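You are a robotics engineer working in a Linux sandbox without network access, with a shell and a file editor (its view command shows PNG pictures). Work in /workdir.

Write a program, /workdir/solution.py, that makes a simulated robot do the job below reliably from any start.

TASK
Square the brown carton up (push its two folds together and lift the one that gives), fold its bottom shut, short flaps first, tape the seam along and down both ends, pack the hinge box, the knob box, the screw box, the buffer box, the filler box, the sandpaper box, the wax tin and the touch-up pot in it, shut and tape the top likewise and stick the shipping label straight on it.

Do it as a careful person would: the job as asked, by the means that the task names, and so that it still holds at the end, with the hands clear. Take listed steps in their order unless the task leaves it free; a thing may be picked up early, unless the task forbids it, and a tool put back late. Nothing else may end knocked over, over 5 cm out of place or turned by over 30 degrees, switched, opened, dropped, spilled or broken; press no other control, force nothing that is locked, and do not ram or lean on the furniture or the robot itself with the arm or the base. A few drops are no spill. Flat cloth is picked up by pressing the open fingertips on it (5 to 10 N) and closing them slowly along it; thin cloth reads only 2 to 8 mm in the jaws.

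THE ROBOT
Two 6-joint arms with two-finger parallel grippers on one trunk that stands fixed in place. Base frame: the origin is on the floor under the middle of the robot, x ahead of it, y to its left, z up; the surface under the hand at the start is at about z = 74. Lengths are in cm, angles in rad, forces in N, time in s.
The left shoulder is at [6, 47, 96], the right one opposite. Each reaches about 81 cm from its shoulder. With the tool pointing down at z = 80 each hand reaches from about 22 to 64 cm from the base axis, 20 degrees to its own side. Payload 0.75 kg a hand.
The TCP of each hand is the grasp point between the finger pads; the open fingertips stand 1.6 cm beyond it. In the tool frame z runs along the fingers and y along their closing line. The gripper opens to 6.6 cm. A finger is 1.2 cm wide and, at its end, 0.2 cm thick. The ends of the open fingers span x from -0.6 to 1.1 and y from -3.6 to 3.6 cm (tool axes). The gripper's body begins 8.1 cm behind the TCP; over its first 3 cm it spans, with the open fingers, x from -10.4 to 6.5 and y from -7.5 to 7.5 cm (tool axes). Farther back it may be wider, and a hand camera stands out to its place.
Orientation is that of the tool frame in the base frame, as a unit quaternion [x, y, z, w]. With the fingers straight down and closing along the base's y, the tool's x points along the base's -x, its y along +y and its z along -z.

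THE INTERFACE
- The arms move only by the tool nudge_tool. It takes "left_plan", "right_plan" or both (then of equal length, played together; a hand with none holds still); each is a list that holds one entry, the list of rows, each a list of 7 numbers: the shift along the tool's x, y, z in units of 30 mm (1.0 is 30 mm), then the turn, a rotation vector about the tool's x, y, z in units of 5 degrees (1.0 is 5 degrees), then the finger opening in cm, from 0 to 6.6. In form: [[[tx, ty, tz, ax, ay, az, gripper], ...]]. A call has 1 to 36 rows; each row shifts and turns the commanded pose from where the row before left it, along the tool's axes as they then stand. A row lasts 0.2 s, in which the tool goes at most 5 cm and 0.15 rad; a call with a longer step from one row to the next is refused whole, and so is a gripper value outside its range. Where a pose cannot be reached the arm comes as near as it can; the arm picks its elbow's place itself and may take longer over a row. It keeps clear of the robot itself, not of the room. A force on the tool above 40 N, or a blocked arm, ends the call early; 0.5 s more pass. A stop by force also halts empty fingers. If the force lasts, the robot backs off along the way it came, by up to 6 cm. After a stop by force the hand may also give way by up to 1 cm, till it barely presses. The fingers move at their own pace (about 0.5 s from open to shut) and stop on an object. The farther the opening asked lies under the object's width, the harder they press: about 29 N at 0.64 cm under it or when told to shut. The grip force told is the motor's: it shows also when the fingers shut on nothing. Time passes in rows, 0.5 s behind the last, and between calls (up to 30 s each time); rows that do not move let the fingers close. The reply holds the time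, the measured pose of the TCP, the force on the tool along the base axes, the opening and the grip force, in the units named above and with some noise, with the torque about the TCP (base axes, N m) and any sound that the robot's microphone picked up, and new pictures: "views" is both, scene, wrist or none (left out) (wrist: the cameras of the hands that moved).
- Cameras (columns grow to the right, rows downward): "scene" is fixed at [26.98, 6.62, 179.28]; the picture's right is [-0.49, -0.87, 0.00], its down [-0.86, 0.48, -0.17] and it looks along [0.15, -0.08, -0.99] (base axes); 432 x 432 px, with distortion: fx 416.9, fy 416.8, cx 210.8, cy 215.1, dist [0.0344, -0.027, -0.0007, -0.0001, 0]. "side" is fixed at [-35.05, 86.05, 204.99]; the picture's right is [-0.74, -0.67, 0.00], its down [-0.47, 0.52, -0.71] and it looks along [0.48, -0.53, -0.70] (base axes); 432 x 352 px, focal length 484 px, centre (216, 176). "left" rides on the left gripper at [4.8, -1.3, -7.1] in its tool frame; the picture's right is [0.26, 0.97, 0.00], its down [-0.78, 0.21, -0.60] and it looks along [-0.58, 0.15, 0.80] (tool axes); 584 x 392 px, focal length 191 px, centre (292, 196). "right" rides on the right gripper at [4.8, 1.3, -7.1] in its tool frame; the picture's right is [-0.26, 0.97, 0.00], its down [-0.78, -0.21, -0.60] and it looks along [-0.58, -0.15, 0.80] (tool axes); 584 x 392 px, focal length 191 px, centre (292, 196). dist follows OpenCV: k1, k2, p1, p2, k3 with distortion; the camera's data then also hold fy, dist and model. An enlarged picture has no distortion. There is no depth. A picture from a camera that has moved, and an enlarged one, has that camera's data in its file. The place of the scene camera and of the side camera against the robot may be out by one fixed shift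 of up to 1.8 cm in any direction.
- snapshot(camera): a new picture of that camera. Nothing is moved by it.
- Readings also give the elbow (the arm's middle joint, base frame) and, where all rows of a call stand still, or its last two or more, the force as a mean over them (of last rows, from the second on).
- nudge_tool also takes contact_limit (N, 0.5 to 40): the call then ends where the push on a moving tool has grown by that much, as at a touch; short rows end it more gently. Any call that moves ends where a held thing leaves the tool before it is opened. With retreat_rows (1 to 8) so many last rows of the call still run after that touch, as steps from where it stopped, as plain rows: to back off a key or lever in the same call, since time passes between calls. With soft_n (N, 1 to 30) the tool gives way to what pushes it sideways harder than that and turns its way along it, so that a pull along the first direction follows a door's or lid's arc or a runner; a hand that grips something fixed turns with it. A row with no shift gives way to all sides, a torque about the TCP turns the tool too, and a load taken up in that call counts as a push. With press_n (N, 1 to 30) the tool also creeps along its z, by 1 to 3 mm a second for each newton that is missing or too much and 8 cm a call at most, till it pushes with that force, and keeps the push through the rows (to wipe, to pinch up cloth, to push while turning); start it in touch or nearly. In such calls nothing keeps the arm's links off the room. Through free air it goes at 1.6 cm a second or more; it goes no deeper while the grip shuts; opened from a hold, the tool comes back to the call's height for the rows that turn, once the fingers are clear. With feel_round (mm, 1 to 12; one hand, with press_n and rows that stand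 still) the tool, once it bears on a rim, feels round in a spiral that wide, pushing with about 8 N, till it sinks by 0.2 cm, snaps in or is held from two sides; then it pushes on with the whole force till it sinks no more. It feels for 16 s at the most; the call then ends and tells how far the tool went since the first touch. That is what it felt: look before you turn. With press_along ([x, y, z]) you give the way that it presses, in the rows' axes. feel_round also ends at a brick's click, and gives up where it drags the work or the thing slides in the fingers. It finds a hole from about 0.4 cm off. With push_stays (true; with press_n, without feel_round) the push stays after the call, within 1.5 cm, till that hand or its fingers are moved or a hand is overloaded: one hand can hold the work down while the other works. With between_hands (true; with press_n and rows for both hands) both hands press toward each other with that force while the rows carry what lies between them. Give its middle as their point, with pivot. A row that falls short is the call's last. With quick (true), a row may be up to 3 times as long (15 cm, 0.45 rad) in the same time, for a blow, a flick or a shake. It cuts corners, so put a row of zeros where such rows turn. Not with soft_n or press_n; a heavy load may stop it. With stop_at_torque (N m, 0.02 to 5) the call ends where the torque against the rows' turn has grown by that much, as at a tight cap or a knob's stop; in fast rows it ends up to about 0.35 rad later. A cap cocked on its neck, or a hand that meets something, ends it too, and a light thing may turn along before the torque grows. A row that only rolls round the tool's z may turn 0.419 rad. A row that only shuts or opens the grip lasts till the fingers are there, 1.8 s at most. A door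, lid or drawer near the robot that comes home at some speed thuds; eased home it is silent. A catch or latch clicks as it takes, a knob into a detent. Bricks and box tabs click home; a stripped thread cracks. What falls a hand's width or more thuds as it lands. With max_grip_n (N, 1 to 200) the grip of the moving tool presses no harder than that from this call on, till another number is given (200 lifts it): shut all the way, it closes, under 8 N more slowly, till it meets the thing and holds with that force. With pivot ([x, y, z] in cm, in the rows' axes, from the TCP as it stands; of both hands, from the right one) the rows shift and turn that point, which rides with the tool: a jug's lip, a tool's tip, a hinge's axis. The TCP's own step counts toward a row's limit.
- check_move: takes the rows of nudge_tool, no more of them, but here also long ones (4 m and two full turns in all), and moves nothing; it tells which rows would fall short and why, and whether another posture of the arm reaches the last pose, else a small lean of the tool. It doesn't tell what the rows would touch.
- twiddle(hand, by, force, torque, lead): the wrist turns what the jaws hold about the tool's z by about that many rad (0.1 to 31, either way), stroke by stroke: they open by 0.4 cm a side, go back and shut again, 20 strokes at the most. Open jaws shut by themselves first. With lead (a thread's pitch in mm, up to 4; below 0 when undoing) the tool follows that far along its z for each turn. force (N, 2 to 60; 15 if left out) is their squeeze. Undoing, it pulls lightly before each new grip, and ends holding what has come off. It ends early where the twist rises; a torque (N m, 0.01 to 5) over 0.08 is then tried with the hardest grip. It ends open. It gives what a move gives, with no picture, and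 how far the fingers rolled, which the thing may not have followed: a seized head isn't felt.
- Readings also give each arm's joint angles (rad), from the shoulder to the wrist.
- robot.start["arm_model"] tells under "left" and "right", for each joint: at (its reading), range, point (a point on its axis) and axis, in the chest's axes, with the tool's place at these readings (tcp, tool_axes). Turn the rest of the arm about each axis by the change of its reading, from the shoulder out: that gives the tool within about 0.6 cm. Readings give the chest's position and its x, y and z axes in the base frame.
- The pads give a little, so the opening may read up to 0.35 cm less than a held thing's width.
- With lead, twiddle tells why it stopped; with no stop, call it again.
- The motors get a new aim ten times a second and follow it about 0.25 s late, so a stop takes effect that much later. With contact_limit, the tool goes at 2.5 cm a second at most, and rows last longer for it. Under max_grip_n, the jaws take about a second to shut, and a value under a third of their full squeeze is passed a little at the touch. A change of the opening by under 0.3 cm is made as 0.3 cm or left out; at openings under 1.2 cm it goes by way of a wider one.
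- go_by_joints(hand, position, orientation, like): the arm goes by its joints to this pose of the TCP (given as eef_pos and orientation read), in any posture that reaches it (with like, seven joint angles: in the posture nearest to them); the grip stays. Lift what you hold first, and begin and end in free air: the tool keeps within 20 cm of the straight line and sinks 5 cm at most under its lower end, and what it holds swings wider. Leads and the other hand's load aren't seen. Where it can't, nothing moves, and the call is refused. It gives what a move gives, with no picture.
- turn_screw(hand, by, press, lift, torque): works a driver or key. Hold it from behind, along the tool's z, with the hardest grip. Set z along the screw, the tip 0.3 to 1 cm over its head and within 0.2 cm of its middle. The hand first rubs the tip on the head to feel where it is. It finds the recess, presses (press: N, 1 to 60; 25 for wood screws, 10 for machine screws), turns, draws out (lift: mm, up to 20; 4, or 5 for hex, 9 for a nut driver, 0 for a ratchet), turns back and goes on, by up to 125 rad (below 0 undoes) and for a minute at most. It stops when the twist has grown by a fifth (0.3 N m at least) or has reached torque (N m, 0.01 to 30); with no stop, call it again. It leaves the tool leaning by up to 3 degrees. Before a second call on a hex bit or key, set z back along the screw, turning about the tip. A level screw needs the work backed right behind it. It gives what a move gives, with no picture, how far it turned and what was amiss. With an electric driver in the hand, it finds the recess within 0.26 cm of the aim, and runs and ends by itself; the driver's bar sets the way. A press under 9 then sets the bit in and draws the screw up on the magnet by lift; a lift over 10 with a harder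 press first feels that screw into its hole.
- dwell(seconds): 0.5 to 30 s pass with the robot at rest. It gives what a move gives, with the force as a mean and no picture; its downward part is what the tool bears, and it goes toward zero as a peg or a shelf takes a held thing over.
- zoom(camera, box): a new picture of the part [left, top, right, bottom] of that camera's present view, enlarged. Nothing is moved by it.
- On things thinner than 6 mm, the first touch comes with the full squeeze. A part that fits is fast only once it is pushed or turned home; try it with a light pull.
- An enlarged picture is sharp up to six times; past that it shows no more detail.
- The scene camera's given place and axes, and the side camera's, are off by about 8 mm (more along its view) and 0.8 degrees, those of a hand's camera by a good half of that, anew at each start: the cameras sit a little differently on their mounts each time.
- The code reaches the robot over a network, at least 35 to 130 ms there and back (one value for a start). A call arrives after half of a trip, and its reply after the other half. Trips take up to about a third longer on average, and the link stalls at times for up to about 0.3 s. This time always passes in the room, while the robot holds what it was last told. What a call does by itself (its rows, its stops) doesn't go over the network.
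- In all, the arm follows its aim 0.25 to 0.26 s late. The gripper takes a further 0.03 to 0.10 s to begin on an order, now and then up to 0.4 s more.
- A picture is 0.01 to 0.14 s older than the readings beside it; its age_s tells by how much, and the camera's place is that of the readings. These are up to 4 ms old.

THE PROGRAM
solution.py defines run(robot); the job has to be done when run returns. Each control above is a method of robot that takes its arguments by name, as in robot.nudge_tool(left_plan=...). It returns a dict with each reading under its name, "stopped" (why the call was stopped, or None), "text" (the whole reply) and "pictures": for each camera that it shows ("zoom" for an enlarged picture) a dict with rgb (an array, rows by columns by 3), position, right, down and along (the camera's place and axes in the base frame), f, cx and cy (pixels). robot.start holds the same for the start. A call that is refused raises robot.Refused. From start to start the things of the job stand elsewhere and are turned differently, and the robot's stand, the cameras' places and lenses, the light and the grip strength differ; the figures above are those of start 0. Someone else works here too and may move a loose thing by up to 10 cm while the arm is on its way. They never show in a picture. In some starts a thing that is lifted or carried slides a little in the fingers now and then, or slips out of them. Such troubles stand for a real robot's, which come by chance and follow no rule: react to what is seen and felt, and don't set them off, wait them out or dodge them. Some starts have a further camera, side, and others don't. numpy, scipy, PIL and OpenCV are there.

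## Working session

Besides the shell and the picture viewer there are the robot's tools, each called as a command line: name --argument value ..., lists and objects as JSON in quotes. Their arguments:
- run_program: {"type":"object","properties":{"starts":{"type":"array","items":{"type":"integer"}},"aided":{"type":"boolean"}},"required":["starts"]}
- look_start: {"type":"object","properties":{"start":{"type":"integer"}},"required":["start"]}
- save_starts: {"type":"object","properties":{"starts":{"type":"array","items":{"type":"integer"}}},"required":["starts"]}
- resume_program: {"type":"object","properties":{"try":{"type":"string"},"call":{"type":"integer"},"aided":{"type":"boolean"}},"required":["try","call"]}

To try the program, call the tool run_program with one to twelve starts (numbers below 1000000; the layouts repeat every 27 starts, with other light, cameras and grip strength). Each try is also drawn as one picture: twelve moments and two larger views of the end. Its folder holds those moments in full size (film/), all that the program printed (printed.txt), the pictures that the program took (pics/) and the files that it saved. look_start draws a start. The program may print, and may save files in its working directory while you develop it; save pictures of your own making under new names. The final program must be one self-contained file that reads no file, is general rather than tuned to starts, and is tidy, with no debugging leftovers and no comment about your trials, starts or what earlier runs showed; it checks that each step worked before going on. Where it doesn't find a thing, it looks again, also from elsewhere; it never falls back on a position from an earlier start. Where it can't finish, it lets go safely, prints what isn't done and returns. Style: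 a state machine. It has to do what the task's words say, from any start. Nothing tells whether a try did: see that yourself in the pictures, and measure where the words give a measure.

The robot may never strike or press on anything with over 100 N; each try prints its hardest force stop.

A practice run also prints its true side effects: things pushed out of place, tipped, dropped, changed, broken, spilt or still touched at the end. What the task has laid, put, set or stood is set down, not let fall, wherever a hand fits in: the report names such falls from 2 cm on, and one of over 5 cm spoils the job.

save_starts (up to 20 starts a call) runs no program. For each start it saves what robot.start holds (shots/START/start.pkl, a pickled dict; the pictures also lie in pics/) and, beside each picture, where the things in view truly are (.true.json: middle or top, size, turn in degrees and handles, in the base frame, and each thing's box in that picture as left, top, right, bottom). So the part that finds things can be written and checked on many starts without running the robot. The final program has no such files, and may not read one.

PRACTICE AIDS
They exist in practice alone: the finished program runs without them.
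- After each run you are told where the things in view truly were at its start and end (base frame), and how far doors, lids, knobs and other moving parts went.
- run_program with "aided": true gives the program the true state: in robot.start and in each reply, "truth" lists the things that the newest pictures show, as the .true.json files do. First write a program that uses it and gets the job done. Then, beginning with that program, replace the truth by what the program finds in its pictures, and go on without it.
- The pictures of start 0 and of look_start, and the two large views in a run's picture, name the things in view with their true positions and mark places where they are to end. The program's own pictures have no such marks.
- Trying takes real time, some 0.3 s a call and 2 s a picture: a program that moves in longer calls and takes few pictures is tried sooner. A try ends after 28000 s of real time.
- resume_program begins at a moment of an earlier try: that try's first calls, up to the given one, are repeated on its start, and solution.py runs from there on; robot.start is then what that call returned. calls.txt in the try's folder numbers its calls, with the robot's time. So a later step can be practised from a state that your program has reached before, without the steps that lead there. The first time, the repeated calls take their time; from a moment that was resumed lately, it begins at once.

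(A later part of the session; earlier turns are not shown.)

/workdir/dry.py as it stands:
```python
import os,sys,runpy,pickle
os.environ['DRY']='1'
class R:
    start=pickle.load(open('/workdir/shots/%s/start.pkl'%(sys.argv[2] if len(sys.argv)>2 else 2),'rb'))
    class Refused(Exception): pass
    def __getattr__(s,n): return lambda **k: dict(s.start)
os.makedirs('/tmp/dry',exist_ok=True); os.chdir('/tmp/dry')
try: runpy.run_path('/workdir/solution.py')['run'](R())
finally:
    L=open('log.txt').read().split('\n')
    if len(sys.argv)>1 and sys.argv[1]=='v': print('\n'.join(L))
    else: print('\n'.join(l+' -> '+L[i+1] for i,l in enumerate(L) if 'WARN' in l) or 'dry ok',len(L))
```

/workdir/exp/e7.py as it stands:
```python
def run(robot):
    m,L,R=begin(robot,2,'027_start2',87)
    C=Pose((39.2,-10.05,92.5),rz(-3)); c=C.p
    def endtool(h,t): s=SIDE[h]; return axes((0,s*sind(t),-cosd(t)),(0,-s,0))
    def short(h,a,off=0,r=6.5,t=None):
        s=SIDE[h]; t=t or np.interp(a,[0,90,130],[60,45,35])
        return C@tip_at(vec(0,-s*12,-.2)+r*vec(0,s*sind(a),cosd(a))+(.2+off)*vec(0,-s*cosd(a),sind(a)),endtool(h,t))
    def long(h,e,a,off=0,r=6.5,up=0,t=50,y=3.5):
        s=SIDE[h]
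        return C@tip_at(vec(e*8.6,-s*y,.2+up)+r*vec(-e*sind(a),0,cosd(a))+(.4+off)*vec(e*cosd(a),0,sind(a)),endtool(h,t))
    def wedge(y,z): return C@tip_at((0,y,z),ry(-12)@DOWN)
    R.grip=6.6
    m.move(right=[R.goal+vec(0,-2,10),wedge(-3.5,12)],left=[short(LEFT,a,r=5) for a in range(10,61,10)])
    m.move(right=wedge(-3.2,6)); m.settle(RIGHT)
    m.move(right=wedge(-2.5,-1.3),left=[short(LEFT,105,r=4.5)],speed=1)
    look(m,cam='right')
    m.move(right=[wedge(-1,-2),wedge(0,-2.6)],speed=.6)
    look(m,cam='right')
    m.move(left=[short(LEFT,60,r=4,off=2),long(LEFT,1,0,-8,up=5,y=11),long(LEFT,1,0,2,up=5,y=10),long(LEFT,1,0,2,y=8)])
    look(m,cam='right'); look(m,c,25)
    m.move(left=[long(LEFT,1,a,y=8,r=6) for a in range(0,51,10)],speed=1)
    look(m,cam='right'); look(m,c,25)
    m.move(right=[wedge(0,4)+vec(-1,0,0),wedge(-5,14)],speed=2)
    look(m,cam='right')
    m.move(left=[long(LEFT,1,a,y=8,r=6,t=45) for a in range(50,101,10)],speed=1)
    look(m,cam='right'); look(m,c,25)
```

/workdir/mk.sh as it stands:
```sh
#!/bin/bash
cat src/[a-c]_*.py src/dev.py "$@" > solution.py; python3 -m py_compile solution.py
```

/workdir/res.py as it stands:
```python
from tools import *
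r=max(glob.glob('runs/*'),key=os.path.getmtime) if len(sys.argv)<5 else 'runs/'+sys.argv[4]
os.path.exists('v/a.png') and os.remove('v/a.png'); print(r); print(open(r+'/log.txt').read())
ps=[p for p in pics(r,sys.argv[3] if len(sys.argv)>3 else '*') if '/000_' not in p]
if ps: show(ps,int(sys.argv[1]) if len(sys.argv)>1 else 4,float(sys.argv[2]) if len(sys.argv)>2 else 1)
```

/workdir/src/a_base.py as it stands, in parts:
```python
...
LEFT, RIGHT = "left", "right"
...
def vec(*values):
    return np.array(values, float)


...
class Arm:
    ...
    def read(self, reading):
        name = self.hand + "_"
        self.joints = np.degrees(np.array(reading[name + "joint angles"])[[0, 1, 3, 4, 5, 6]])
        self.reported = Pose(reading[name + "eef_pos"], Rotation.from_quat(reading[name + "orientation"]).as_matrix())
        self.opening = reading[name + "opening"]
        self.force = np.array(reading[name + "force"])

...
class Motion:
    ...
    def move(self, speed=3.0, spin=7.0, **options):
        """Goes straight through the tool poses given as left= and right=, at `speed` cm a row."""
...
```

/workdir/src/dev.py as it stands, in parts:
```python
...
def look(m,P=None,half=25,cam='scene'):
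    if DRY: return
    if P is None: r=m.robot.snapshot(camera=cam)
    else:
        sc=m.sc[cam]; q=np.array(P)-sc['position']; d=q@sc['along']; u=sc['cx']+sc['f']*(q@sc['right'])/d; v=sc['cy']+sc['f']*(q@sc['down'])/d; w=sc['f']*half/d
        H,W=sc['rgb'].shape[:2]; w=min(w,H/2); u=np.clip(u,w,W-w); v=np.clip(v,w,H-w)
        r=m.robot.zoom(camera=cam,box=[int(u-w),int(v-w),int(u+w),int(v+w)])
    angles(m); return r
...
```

resume_program --try "027_start2" --call 87 --aided true

```text
start 2: the program ran to its end; ended at 224 s after 18 calls; force stops 0; side effects: kit carton back bottom is still touched; picture: runs/029_start2/film.png
truly, at the start (base frame, cm): brown carton middle [41.0, -3.5, 74.2], turned -90.0 degrees; hinge box middle [37.1, 13.9, 75.8], turned -92.0 degrees; brown carton inside top [36.5, -3.5, 82.8], turned -90.0 degrees; knob box middle [27.5, 25.7, 76.0], turned 158.0 degrees; screw box middle [65.2, 21.4, 75.4], turned -83.0 degrees; buffer box middle [35.7, 29.5, 75.1], turned -169.0 degrees; filler box middle [52.3, 16.1, 75.1], turned -78.0 degrees; sandpaper box middle [47.8, 30.5, 75.2], turned -45.0 degrees; wax tin middle [61.5, -5.5, 75.3], turned -15.0 degrees; touch-up pot middle [36.5, 22.1, 76.0], turned -11.0 degrees; shipping label middle [65.5, -28.0, 81.5], turned -90.0 degrees; brown carton back bottom flap middle [31.6, -20.5, 75.2], turned to 0.0 degrees (shut 90.0, open 0.0); brown carton front bottom flap middle [31.6, -3.5, 74.2], turned to 0.0 degrees (shut 90.0, open 0.0); end rail middle [39.0, 42.5, 84.3], turned -90.0 degrees; brown carton left bottom flap middle [32.0, 0.0, 74.9], turned to 0.0 degrees (shut 90.0, open 0.0); brown carton back wall middle [41.0, -20.5, 75.2], turned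 to 178.0 degrees (shut 90.0, open 0.0)
truly, at the end (base frame, cm): brown carton middle [25.6, -11.7, 87.6], turned -77.0 degrees; hinge box middle [37.1, 13.9, 75.8], turned -92.0 degrees; brown carton inside top [34.0, -9.7, 92.1], turned -77.0 degrees; knob box middle [27.5, 25.7, 76.0], turned 158.0 degrees; screw box middle [65.2, 21.4, 75.4], turned -83.0 degrees; buffer box middle [35.7, 29.5, 75.1], turned -169.0 degrees; filler box middle [52.3, 16.1, 75.1], turned -78.0 degrees; sandpaper box middle [47.8, 30.5, 75.2], turned -45.0 degrees; wax tin middle [61.5, -5.5, 75.3], turned -15.0 degrees; touch-up pot middle [36.5, 22.1, 76.0], turned -11.0 degrees; shipping label middle [65.5, -28.0, 81.5], turned -90.0 degrees; brown carton back bottom flap middle [41.9, -8.3, 97.0], turned to 9.5 degrees (shut 90.0, open 0.0); brown carton back wall middle [42.6, -8.2, 87.6], turned to 91.8 degrees (shut 90.0, open 0.0); brown carton left bottom flap middle [32.1, -1.9, 94.1], turned to 65.8 degrees (shut 90.0, open 0.0); brown carton left wall middle [31.3, 1.9, 87.6], turned to 88.2 degrees (shut 90.0, open 0.0); brown carton right bottom flap middle [36.0, -17.6, 92.6], turned to 85.7 degrees (shut 90.0, open 0.0)
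truly, parts that move: brown carton back bottom flap turns from 90 (shut) to 0 (open) degrees: 0 at the start, -0.6 to 28.9 on the way, 9.5 at the end; brown carton front bottom flap turns from 90 (shut) to 0 (open) degrees: 0 at the start, -3.4 to 0.6 on the way, -1.4 at the end; brown carton left bottom flap turns from 90 (shut) to 0 (open) degrees: 0 at the start, 0 to 90.9 on the way, 65.8 at the end; brown carton back wall turns from 90 (shut) to 0 (open) degrees: 178 at the start, 91.8 to 178 on the way, 91.8 at the end; brown carton right bottom flap turns from 90 (shut) to 0 (open) degrees: 55.7 at the start, 55.7 to 100.9 on the way, 85.7 at the end; brown carton right wall turns from 90 (shut) to 0 (open) degrees: 87.8 at the start, 87.6 to 87.8 on the way, 87.6 at the end; brown carton left wall turns from 90 (shut) to 0 (open) degrees: 87.8 at the start, 87.5 to 88.2 on the way, 88.2 at the end
```

```bash
cd /workdir; python3 res.py 4 .7
```

```text
runs/029_start2
88 204.9  l tip [39.8 -2.3 95.8] err [0.2 -0. 0.8] F [-6 7 2] g 0.00 r tip [39. -13.5 105. ] err [0. 0. 0.5] F [-5 -7 -5] g 6.55
89 206.1  r tip [39. -13.3 99. ] err [-0.1 -0. 0.5] F [1 0 3] g 6.55
90 207.2  r tip [39. -13.3 98.4] err [-0. -0. -0.1] F [-3 -4 -1] g 6.55
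91 209.4  l tip [39.6 -2.9 92.8] err [-0. -0.4 1.5] F [-5 5 5] g 0.00 r tip [39.1 -12.4 91.9] err [0. 0.1 0.7] F [2 1 5] g 6.55
    back bottom flap -1 | front bottom flap -3 | left bottom flap 87 | left wall 88 | right bottom flap 93 brown carton [30.7, -9.3, 87.6] yaw -94.0 tilt 90
93 211.2  r tip [39.6 -10.4 90.5] err [0.3 -0.3 0.6] F [-6 -12 3] g 6.46
    back bottom flap -1 | front bottom flap -2 | left bottom flap 91 | left wall 88 | right bottom flap 101 brown carton [30.8, -8.9, 87.6] yaw -94.0 tilt 90
95 214.4  l tip [50.5 -2.7 99.7] err [-0.1 -0.1 0.5] F [2 -2 4] g 0.00
    back bottom flap -0 | back wall 92 | front bottom flap -2 | left bottom flap 90 | right bottom flap 101 brown carton [30.6, -8.6, 87.6] yaw -94.0 tilt 90
    back bottom flap -0 | back wall 92 | front bottom flap -2 | left bottom flap 90 | right bottom flap 101 brown carton [30.6, -8.6, 87.6] yaw -94.0 tilt 90
98 217.9  l tip [45.4 -1.4 97.8] err [1.4 0.9 0.9] F [14 0 4] g 0.00
    back bottom flap 29 | back wall 92 | front bottom flap -1 | left bottom flap 89 | right bottom flap 101 brown carton [29.7, -8.6, 87.6] yaw -90.0 tilt 90
    back bottom flap 29 | back wall 92 | front bottom flap -1 | left bottom flap 89 | right bottom flap 101 brown carton [29.7, -8.6, 87.6] yaw -90.0 tilt 90
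101 220.9  r tip [38.9 -15. 106.5] err [-0. 0.1 -0. ] F [0 1 -5] g 6.55
    back bottom flap 10 | back wall 92 | left bottom flap 66 | left wall 88 | right bottom flap 86 brown carton [27.2, -10.9, 87.6] yaw -82.0 tilt 90
103 223.9  l tip [42.2 -2.3 92.7] err [-0. -0.1 0.7] F [2 -1 3] g 0.00
    back bottom flap 10 | back wall 92 | left bottom flap 66 | left wall 88 | right bottom flap 86 brown carton [25.6, -11.7, 87.6] yaw -77.0 tilt 90
    back bottom flap 10 | back wall 92 | left bottom flap 66 | left wall 88 | right bottom flap 86 brown carton [25.6, -11.7, 87.6] yaw -77.0 tilt 90
```

View /workdir/v/a.png

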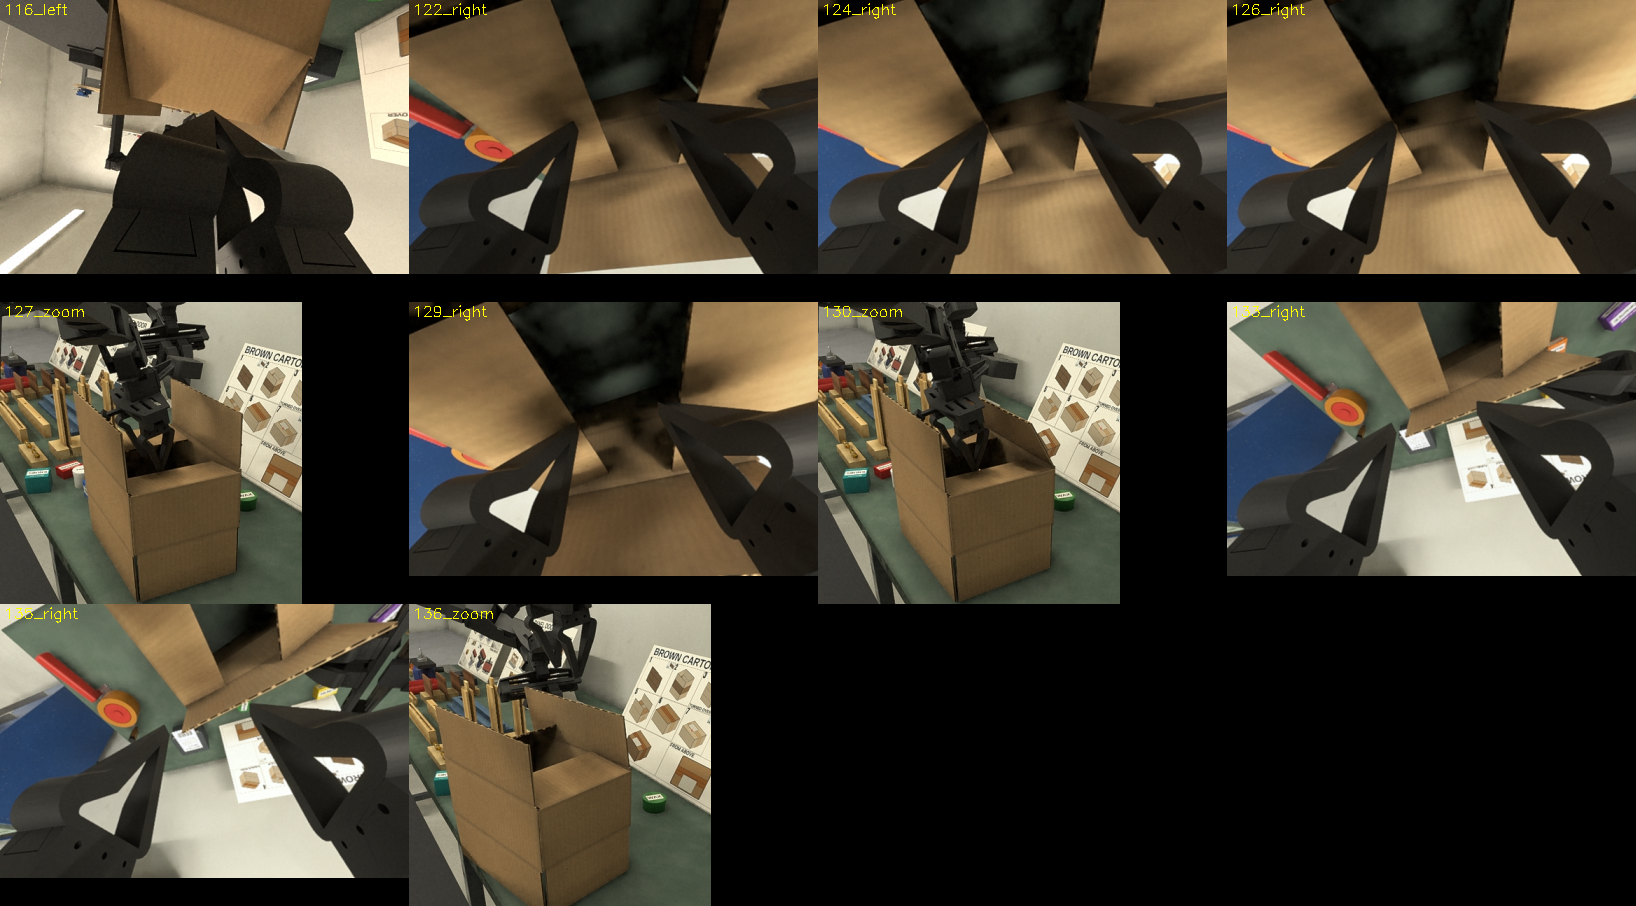

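```bash
cd /workdir; python3 - <<'E'
s=open('exp/e7.py').read()
s=s[:s.index("    R.grip=6.6")].replace("'027_start2',87","'029_start2',91")+'''
    m.move(left=[short(LEFT,125,r=5,t=42)],right=wedge(-2.2,-2),speed=1)
    look(m,cam='right')
    m.move(right=[wedge(.2,-2.4),wedge(.2,-3.4)],speed=.6)
    look(m,cam='right')
    m.move(left=[short(LEFT,60,r=4,off=2),long(LEFT,1,0,-8,up=5,y=11),long(LEFT,1,0,2,up=5,y=10),long(LEFT,1,0,2,y=8)])
    look(m,cam='right')
    m.move(left=[long(LEFT,1,a,y=8,r=6.5) for a in range(0,31,10)],speed=1)
    look(m,cam='right')
    m.move(left=[long(LEFT,1,a,y=8,r=6.5) for a in range(30,61,10)],speed=1)
    look(m,cam='right'); look(m,c+vec(0,0,4),12);look(m,c+vec(0,0,4),12,'side')
'''
open('exp/e7b.py','w').write(s)
E
sed -i "s/^    if P is None: r=m.robot.snapshot/    if cam=='side' and cam not in m.sc: return\n&/" src/dev.py
./mk.sh exp/e7b.py; python3 dry.py
```

```text
dry ok 6
```

resume_program --try "029_start2" --call 91 --aided true

```text
start 2: the program ran to its end; ended at 221 s after 12 calls; force stops 0; side effects: kit carton right bottom is still touched; kit carton left bottom is still touched; kit carton back bottom is still touched; picture: runs/030_start2/film.png
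truly, at the start (base frame, cm): brown carton middle [41.0, -3.5, 74.2], turned -90.0 degrees; hinge box middle [37.1, 13.9, 75.8], turned -92.0 degrees; brown carton inside top [36.5, -3.5, 82.8], turned -90.0 degrees; knob box middle [27.5, 25.7, 76.0], turned 158.0 degrees; screw box middle [65.2, 21.4, 75.4], turned -83.0 degrees; buffer box middle [35.7, 29.5, 75.1], turned -169.0 degrees; filler box middle [52.3, 16.1, 75.1], turned -78.0 degrees; sandpaper box middle [47.8, 30.5, 75.2], turned -45.0 degrees; wax tin middle [61.5, -5.5, 75.3], turned -15.0 degrees; touch-up pot middle [36.5, 22.1, 76.0], turned -11.0 degrees; shipping label middle [65.5, -28.0, 81.5], turned -90.0 degrees; brown carton back bottom flap middle [31.6, -20.5, 75.2], turned to 0.0 degrees (shut 90.0, open 0.0); brown carton front bottom flap middle [31.6, -3.5, 74.2], turned to 0.0 degrees (shut 90.0, open 0.0); end rail middle [39.0, 42.5, 84.3], turned -90.0 degrees; brown carton left bottom flap middle [32.0, 0.0, 74.9], turned to 0.0 degrees (shut 90.0, open 0.0); brown carton back wall middle [41.0, -20.5, 75.2], turned to 178.0 degrees (shut 90.0, open 0.0)
truly, at the end (base frame, cm): brown carton middle [28.1, -8.5, 87.6], turned -81.0 degrees; hinge box middle [37.1, 13.9, 75.8], turned -92.0 degrees; brown carton inside top [36.7, -7.1, 92.1], turned -81.0 degrees; knob box middle [27.5, 25.7, 76.0], turned 158.0 degrees; screw box middle [65.2, 21.4, 75.4], turned -83.0 degrees; buffer box middle [35.7, 29.5, 75.1], turned -169.0 degrees; filler box middle [52.3, 16.1, 75.1], turned -78.0 degrees; sandpaper box middle [47.8, 30.5, 75.2], turned -45.0 degrees; wax tin middle [61.5, -5.5, 75.3], turned -15.0 degrees; touch-up pot middle [36.5, 22.1, 76.0], turned -11.0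 degrees; shipping label middle [65.5, -28.0, 81.5], turned -90.0 degrees; brown carton right bottom flap middle [38.2, -15.5, 90.9], turned to 108.9 degrees (shut 90.0, open 0.0); brown carton back bottom flap middle [44.7, -6.6, 97.0], turned to 8.9 degrees (shut 90.0, open 0.0); brown carton back wall middle [45.4, -6.5, 87.6], turned to 92.5 degrees (shut 90.0, open 0.0); brown carton left bottom flap middle [35.3, 0.8, 94.4], turned to 60.4 degrees (shut 90.0, open 0.0); brown carton front bottom flap middle [28.0, -8.5, 97.0], turned to -1.4 degrees (shut 90.0, open 0.0)
truly, parts that move: brown carton back bottom flap turns from 90 (shut) to 0 (open) degrees: 0 at the start, -0.6 to 9 on the way, 8.9 at the end; brown carton front bottom flap turns from 90 (shut) to 0 (open) degrees: 0 at the start, -3.4 to 0.6 on the way, -1.4 at the end; brown carton left bottom flap turns from 90 (shut) to 0 (open) degrees: 0 at the start, 0 to 112.3 on the way, 60.4 at the end; brown carton back wall turns from 90 (shut) to 0 (open) degrees: 178 at the start, 92.2 to 178 on the way, 92.5 at the end; brown carton right bottom flap turns from 90 (shut) to 0 (open) degrees: 55.7 at the start, 55.7 to 108.9 on the way, 108.9 at the end; brown carton right wall turns from 90 (shut) to 0 (open) degrees: 87.8 at the start, 87.6 to 87.8 on the way, 87.6 at the end; brown carton left wall turns from 90 (shut) to 0 (open) degrees: 87.8 at the start, 87.5 to 87.8 on the way, 87.8 at the end
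```

```bash
cd /workdir; python3 res.py 4 .8
```

```text
runs/030_start2
92 210.5  l tip [39.4 -2.7 90.9] err [-0.2 -0.4 1.3] F [1 -3 7] g 0.00 r tip [39.2 -12.4 91.1] err [0.1 -0.1 0.6] F [1 -2 5] g 6.59
    back bottom flap -1 | front bottom flap -3 | left bottom flap 112 | left wall 88 | right bottom flap 99 brown carton [30.7, -9.3, 87.6] yaw -93.0 tilt 90
94 212.7  r tip [39.6 -9.8 89.9] err [0.3 0.1 0.8] F [2 1 6] g 6.59
    back wall 92 | front bottom flap -2 | left bottom flap 108 | left wall 88 | right bottom flap 108 brown carton [30.8, -7.1, 87.6] yaw -93.0 tilt 90
96 216.1  l tip [50.6 -2.7 99.7] err [-0. -0. 0.5] F [2 -2 3] g 0.00
    back bottom flap -1 | back wall 92 | front bottom flap -2 | left bottom flap 61 | right bottom flap 109 brown carton [30.8, -7.1, 87.6] yaw -93.0 tilt 90
98 218.4  l tip [46.2 -1.8 99.5] err [0.9 0.5 1. ] F [14 -5 4] g 0.00
    back bottom flap 9 | back wall 92 | front bottom flap -1 | left bottom flap 60 | right bottom flap 109 brown carton [29.1, -8.2, 87.6] yaw -84.0 tilt 90
100 220.6  l tip [44.8 -1.3 99.7] err [1.9 1. 3.4] F [16 -4 13] g 0.00
    back bottom flap 9 | back wall 92 | front bottom flap -1 | left bottom flap 60 | right bottom flap 109 brown carton [28.2, -8.5, 87.6] yaw -81.0 tilt 90
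    back bottom flap 9 | back wall 92 | front bottom flap -1 | left bottom flap 60 | right bottom flap 109 brown carton [28.2, -8.5, 87.6] yaw -81.0 tilt 90
    back bottom flap 9 | back wall 92 | front bottom flap -1 | left bottom flap 60 | right bottom flap 109 brown carton [28.1, -8.5, 87.6] yaw -81.0 tilt 90
```

View /workdir/v/a.png

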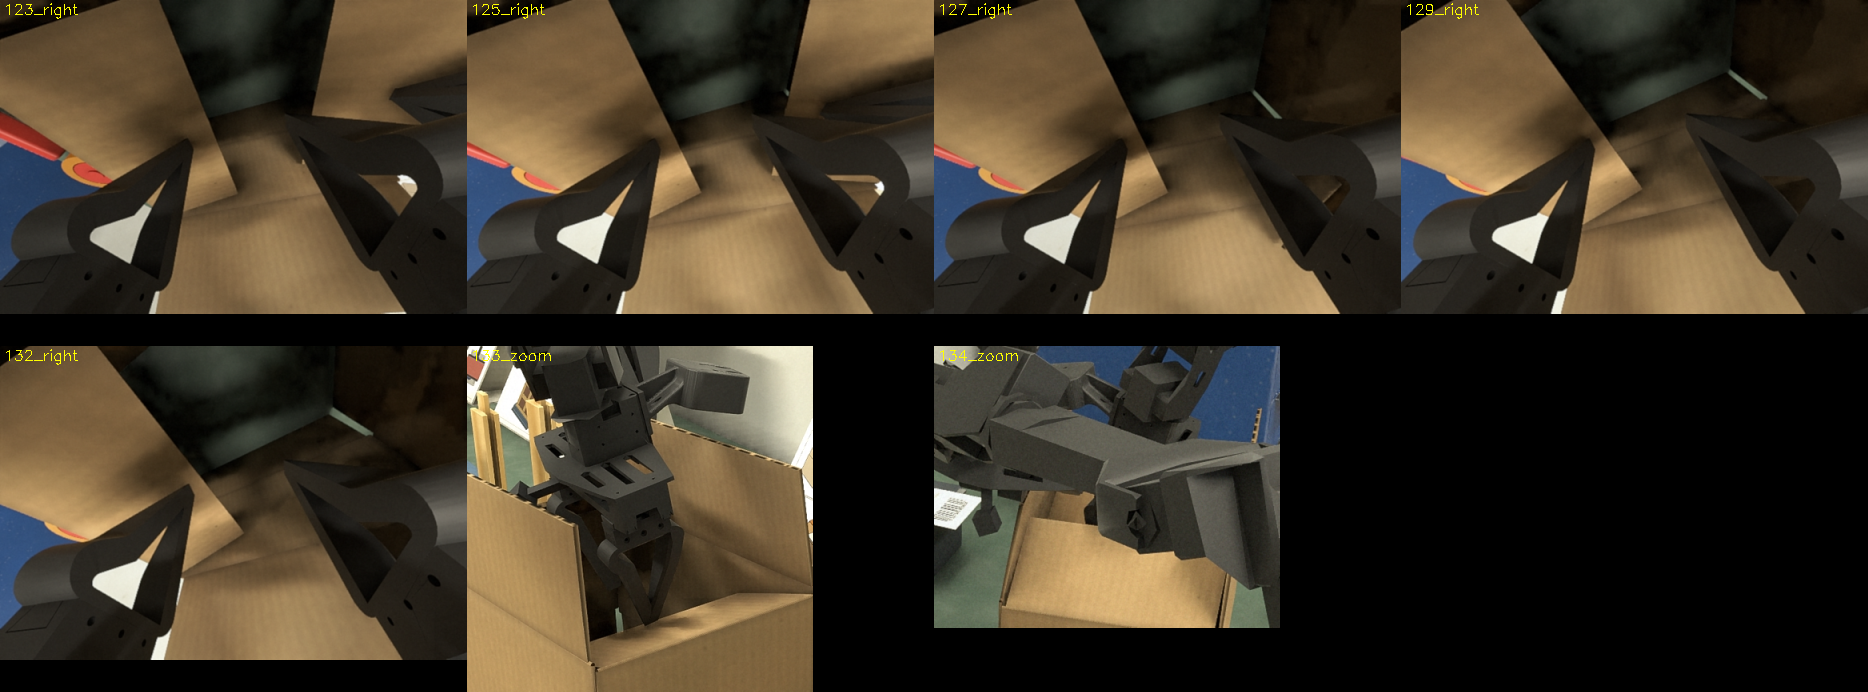

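```bash
cd /workdir; ls; ls src exp runs; wc -l src/* exp/*; cat src/a_base.py
```

```text
__pycache__
ba.py
cal.py
dry.py
exp
lag.py
lag2.py
lg.py
mk.sh
pics
rect.py
res.py
runs
shots
solution.py
src
start0
tools.py
v
exp:
e1.py
e2.py
e3.py
e4.py
e4b.py
e5.py
e6.py
e7.py
e7b.py

runs:
002_start1
004_start2
005_start2
006_start2
007_start1
007_start2
008_start2
009_start4
010_start2
011_start2
012_start16
012_start26
013_start2
014_start2
015_start2
016_start2
017_start2
018_start2
019_start2
020_start2
021_start2
022_start2
023_start2
024_start2
025_start2
026_start2
027_start2
028_start2
029_start2
030_start2

src:
a_base.py
dev.py
kin.py
x0.py
  357 src/a_base.py
   95 src/dev.py
   38 src/kin.py
   31 src/x0.py
   17 exp/e1.py
   17 exp/e2.py
   22 exp/e3.py
   23 exp/e4.py
   10 exp/e4b.py
   18 exp/e5.py
   22 exp/e6.py
   26 exp/e7.py
   22 exp/e7b.py
  698 total
"""Square up, tape, pack, seal and label the brown carton. Lengths in cm, base frame."""
import re

import cv2
import numpy as np
from scipy.ndimage import map_coordinates
from scipy.spatial.transform import Rotation

LEFT, RIGHT = "left", "right"
SIDE = {LEFT: -1, RIGHT: 1}
TABLE = 74.0
TIP = 1.6
OPEN = 6.6


class Trouble(Exception):
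    """A step that could not be done or did not work."""


# ---------------------------------------------------------------- geometry

def vec(*values):
    return np.array(values, float)


EX, EY, EZ = np.eye(3)


def unit(v):
    return np.asarray(v, float) / np.linalg.norm(v)


def turn(axis, degrees):
    return cv2.Rodrigues(unit(axis) * np.radians(degrees))[0]


def rx(degrees):
    c, s = np.cos(np.radians(degrees)), np.sin(np.radians(degrees))
    return np.array([[1, 0, 0], [0, c, -s], [0, s, c]])


def ry(degrees):
    c, s = np.cos(np.radians(degrees)), np.sin(np.radians(degrees))
    return np.array([[c, 0, s], [0, 1, 0], [-s, 0, c]])


def rz(degrees):
    c, s = np.cos(np.radians(degrees)), np.sin(np.radians(degrees))
    return np.array([[c, -s, 0], [s, c, 0], [0, 0, 1]])


def sind(degrees):
    return np.sin(np.radians(degrees))


def cosd(degrees):
    return np.cos(np.radians(degrees))


def heading(v):
    return np.degrees(np.arctan2(v[1], v[0]))


def wrap(degrees, period=360):
    return (degrees + period / 2) % period - period / 2


def rotvec(R):
    return Rotation.from_matrix(R).as_rotvec()


def from_rotvec(v):
    return cv2.Rodrigues(np.array(v, float))[0]


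def axes(z, x):
    """The rotation with this z axis whose x axis is nearest to x."""
    z = unit(z)
    x = unit(np.asarray(x, float) - z * np.dot(x, z))
    return np.c_[x, np.cross(z, x), z]


DOWN = axes(-EZ, -EX)


class Pose:
    def __init__(self, p=(0, 0, 0), R=np.eye(3)):
        self.p, self.R = np.array(p, float), np.array(R, float)

    def __matmul__(self, other):
        if isinstance(other, Pose):
            return Pose(self.p + self.R @ other.p, self.R @ other.R)
        return np.asarray(other, float) @ self.R.T + self.p

    def __add__(self, shift):
        return Pose(self.p + shift, self.R)

    def inv(self):
        return Pose(-self.R.T @ self.p, self.R.T)

    def ahead(self, cm):
        return self + self.R[:, 2] * cm

    def toward(self, other, part):
        return Pose(self.p + (other.p - self.p) * part, self.R @ from_rotvec(rotvec(self.R.T @ other.R) * part))

    def gap(self, other):
        """Distance in cm and angle in degrees to the other pose."""
        cosine = np.clip((np.trace(self.R.T @ other.R) - 1) / 2, -1, 1)
        return np.linalg.norm(self.p - other.p), np.degrees(np.arccos(cosine))


def tip_at(point, R):
    """The tool pose that has its fingertips at the point."""
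    return Pose(point, R).ahead(-TIP)


def on_table(x, y, yaw):
    return Pose((x, y, TABLE), rz(yaw))


# ---------------------------------------------------------------- kinematics (joint angles in degrees)

UPPER_ARM = vec(6, 0, 30)
FOREARM, HAND = 30.0, 20.0
JOINT_LOW = vec(-175, -104, 2, -175, -105, -175)
JOINT_HIGH = vec(175, 70, 178, 175, 126, 175)
FLANGE = np.array([[0, 0, 1], [0, 1, 0], [-1, 0, 0.0]])


def shoulder(hand):
    return vec(6, -47 * SIDE[hand], 96)


def chain(hand, q):
    """Elbow, wrist and tool pose at these joint angles."""
    s = SIDE[hand]
    upper = rz(s * q[0]) @ ry(q[1])
    fore = upper @ ry(q[2] - 90)
    elbow = shoulder(hand) + upper @ UPPER_ARM
    wrist = elbow + fore[:, 0] * FOREARM
    last = fore @ rx(s * q[3]) @ ry(q[4]) @ rx(s * q[5])
    return elbow, wrist, Pose(wrist + last[:, 0] * HAND, last @ FLANGE)


def forward(hand, q):
    return chain(hand, q)[2]


def postures(hand, pose):
    """Both wrist postures for a tool pose, and how many cm of stretch the arm has to spare."""
    s = SIDE[hand]
    w = pose.p - pose.R[:, 2] * HAND - shoulder(hand)
    d, upper = np.linalg.norm(w), np.linalg.norm(UPPER_ARM)
    bend = np.arctan2(UPPER_ARM[0], UPPER_ARM[2])
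    lift = np.arccos(np.clip((upper ** 2 + d * d - FOREARM ** 2) / (2 * upper * d), -1, 1))
    fold = np.arccos(np.clip((d * d - upper ** 2 - FOREARM ** 2) / (2 * upper * FOREARM), -1, 1))
    arm = np.degrees([s * np.arctan2(w[1], w[0]), np.arctan2(np.hypot(w[0], w[1]), w[2]) - lift - bend, fold + bend])
    M = (rz(s * arm[0]) @ ry(arm[1] + arm[2] - 90)).T @ pose.R @ FLANGE.T
    found = [np.r_[arm, np.degrees([s * np.arctan2(f * M[1, 0], -f * M[2, 0]), f * np.arccos(np.clip(M[0, 0], -1, 1)),
                                    s * np.arctan2(f * M[0, 1], f * M[0, 2])])] for f in (1, -1)]
    return found, upper + FOREARM - d


def inverse(hand, pose, near):
    """The joint angles for a tool pose that continue from `near`."""
    found = [near + wrap(q - near) for q in postures(hand, pose)[0]]
    return min(found, key=lambda q: np.abs(q - near).sum())


def slack(q):
    """Degrees left to the nearest joint limit, the stretched elbow counting as one."""
    return min((q - JOINT_LOW).min(), (JOINT_HIGH - q).min(), q[2] - 28)


def lag(hand, q, way):
    """How far the joints rest from their command after moving in the directions `way`."""
    elbow, wrist, tool = chain(hand, q)
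    outward = rz(SIDE[hand] * q[0])[:, 0]
    load = (0.5 * elbow + 0.6 * wrist + 0.3 * tool.p - 1.4 * shoulder(hand)) @ outward / 50
    sag = vec(0, 1.16 * load - 0.27, 0.05, 0, 0.1, 0)
    friction = vec(0.15, 0.33 + 0.79 * abs(load), 0.55, 0.22, 0.3, 0.27)
    return sag - 0.85 * way * friction


# ---------------------------------------------------------------- motion

class Arm:
    """One arm: its calibration, where it is and what it has been told."""

    def __init__(self, hand, reading):
        self.hand = hand
        self.offsets = np.zeros(6)
        self.mount = Pose()
        self.way = np.zeros(6)
        self.bias = np.zeros(6)
        self.read(reading)
        self.grip = min(OPEN, self.opening)
        self.command = self.reported
        self.aim = self.joints.copy()

    def read(self, reading):
        name = self.hand + "_"
        self.joints = np.degrees(np.array(reading[name + "joint angles"])[[0, 1, 3, 4, 5, 6]])
        self.reported = Pose(reading[name + "eef_pos"], Rotation.from_quat(reading[name + "orientation"]).as_matrix())
        self.opening = reading[name + "opening"]
        self.force = np.array(reading[name + "force"])

    @property
    def q(self):
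        return self.joints + self.offsets

    @property
    def pose(self):
        """Where the tool truly is."""
        return forward(self.hand, self.q)

    @property
    def goal(self):
        """Where the tool was last sent."""
        return forward(self.hand, self.aim + self.offsets)

    @property
    def tip(self):
        return self.pose.ahead(TIP).p

    def resting_command(self):
        """The command under which the arm would rest where it is."""
        return forward(self.hand, self.joints - lag(self.hand, self.joints, self.way))

    def commands(self, path):
        """Tool commands that lead the joints along a path of true joint angles, in spite of friction."""
        poses = []
        for q in path:
            q = q - self.offsets
            self.way = np.clip(self.way + (q - self.aim) / 0.15, -1, 1)
            self.bias *= np.exp(-np.abs(q - self.aim).max() / 25)
            self.aim = q
            poses.append(forward(self.hand, q - lag(self.hand, q, self.way) - self.bias))
        return poses


class Motion:
    """Moves one or both hands along paths of true tool poses."""

    def __init__(self, robot):
        self.robot = robot
        self.reply = robot.start
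        self.arms = {hand: Arm(hand, robot.start) for hand in SIDE}

    def take(self, reply):
        self.reply = reply
        for arm in self.arms.values():
            arm.read(reply)
        return reply

    def play(self, commands, **options):
        """Sends tool commands row by row; returns why the robot stopped, or None."""
        rows = {hand: [] for hand in commands}
        ends = {hand: [self.arms[hand].command] for hand in commands}
        for step in zip(*commands.values()):
            gaps = [ends[hand][-1].gap(pose) for hand, pose in zip(commands, step)]
            parts = int(max(max(cm / 4.8, angle / 8.3) for cm, angle in gaps)) + 1
            for hand, pose in zip(commands, step):
                first = ends[hand][-1]
                for k in range(1, parts + 1):
                    ends[hand].append(first.toward(pose, k / parts))
                    change = ends[hand][-2].inv() @ ends[hand][-1]
                    rows[hand].append([*(change.p / 3), *(np.degrees(rotvec(change.R)) / 5), self.arms[hand].grip])
        count = len(next(iter(rows.values())))
        size = -(-count // -(-count // 36))
        for first in range(0, count, size):
            plans = {hand + "_plan": [np.array(rows[hand][first:first + size]).tolist()] for hand in rows}
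            reply = self.take(self.robot.nudge_tool(**plans, **options))
            short = re.search(r".*out of reach.*", reply["text"])
            stopped = reply["stopped"] or short and short.group()
            if stopped:
                self.resume(stopped, {hand: poses[first:first + size + 1] for hand, poses in ends.items()})
                return stopped
        for hand in commands:
            self.arms[hand].command = ends[hand][-1]
        return None

    def resume(self, why, ends):
        """Finds where the commands stand after a stop."""
        row = re.search(r"row (\d+)", why)
        for hand, poses in ends.items():
            arm = self.arms[hand]
            k = min(int(row.group(1)), len(poses) - 1) if row else 0
            arm.command = arm.reported
            if "out of reach" in why:
                arm.command = arm.resting_command() if hand + " hand out of reach" in self.reply["text"] else poses[k]
            elif row and "row's line" in why:
                way = poses[k].p - poses[k - 1].p
                arm.command = poses[k]
                if np.linalg.norm(way) > 0.02:
                    arm.command = poses[k] + unit(way) * (unit(way) @ (arm.reported.p - poses[k].p))
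            arm.aim = arm.joints.copy()

    def trace(self, paths, **options):
        """Follows paths of true joint angles, one row for each entry."""
        joints = np.stack([np.vstack([self.arms[hand].aim + self.arms[hand].offsets, path])
                           for hand, path in paths.items()])
        parts = np.ceil(np.abs(np.diff(joints, axis=1)).max(axis=(0, 2)) / 11 + 1e-6).astype(int)
        return self.play({hand: self.arms[hand].commands(
            [q for a, b, n in zip(path, path[1:], parts) for q in np.linspace(a, b, n + 1)[1:]])
            for hand, path in zip(paths, joints)}, **options)

    def move(self, speed=3.0, spin=7.0, **options):
        """Goes straight through the tool poses given as left= and right=, at `speed` cm a row."""
        legs = {hand: options.pop(hand) for hand in SIDE if hand in options}
        legs = {hand: [self.arms[hand].goal] + ([way] if isinstance(way, Pose) else list(way))
                for hand, way in legs.items()}
        paths = {hand: [self.arms[hand].aim + self.arms[hand].offsets] for hand in legs}
        for k in range(max(map(len, legs.values())) - 1):
            pairs = {hand: (way[min(k, len(way) - 1)], way[min(k + 1, len(way) - 1)]) for hand, way in legs.items()}
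            gaps = [a.gap(b) for a, b in pairs.values()]
            count = max(1, int(np.ceil(max(max(cm / speed, angle / spin) for cm, angle in gaps) - 1e-3)))
            for hand, (a, b) in pairs.items():
                for i in range(1, count + 1):
                    paths[hand].append(inverse(hand, a.toward(b, i / count), paths[hand][-1]))
        return self.trace({hand: path[1:] for hand, path in paths.items()}, **options)

    def swing(self, **options):
        """Goes by the joints to the true joint angles given as left= and right=."""
        goals = {hand: options.pop(hand) for hand in SIDE if hand in options}
        starts = {hand: self.arms[hand].aim + self.arms[hand].offsets for hand in goals}
        count = max(int(np.max(np.abs(goals[hand] - starts[hand]) / vec(4, 4, 5, 7, 7, 8))) + 1 for hand in goals)
        return self.trace({hand: np.linspace(starts[hand], goals[hand], count + 1)[1:] for hand in goals}, **options)

    def settle(self, *hands, within=0.25, tries=3):
        """In free air: takes out what is left between each tool and its goal."""
        for _ in range(tries):
            commands = {}
            for hand in hands:
                arm = self.arms[hand]
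                cm, angle = arm.pose.gap(arm.goal)
                error = arm.joints - arm.aim
                if cm > 1.5 or angle > 3:
                    arm.command = arm.resting_command()
                    arm.bias = np.zeros(6)
                elif cm > within or angle > 5 * within:
                    arm.bias = np.clip(arm.bias + 0.8 * error, -2, 2)
                else:
                    continue
                arm.way = np.where(np.abs(error) > 0.3, -0.8 * np.sign(error), arm.way)
                commands[hand] = arm.commands([arm.aim + arm.offsets] * 2)
            if not commands:
                return
            self.play(commands)

    def jaws(self, rows=3, **options):
        """Sets the finger openings given as left= and right=."""
        hands = [hand for hand in SIDE if hand in options]
        for hand in hands:
            self.arms[hand].grip = options.pop(hand)
        return self.play({hand: [self.arms[hand].command] * rows for hand in hands}, **options)
```

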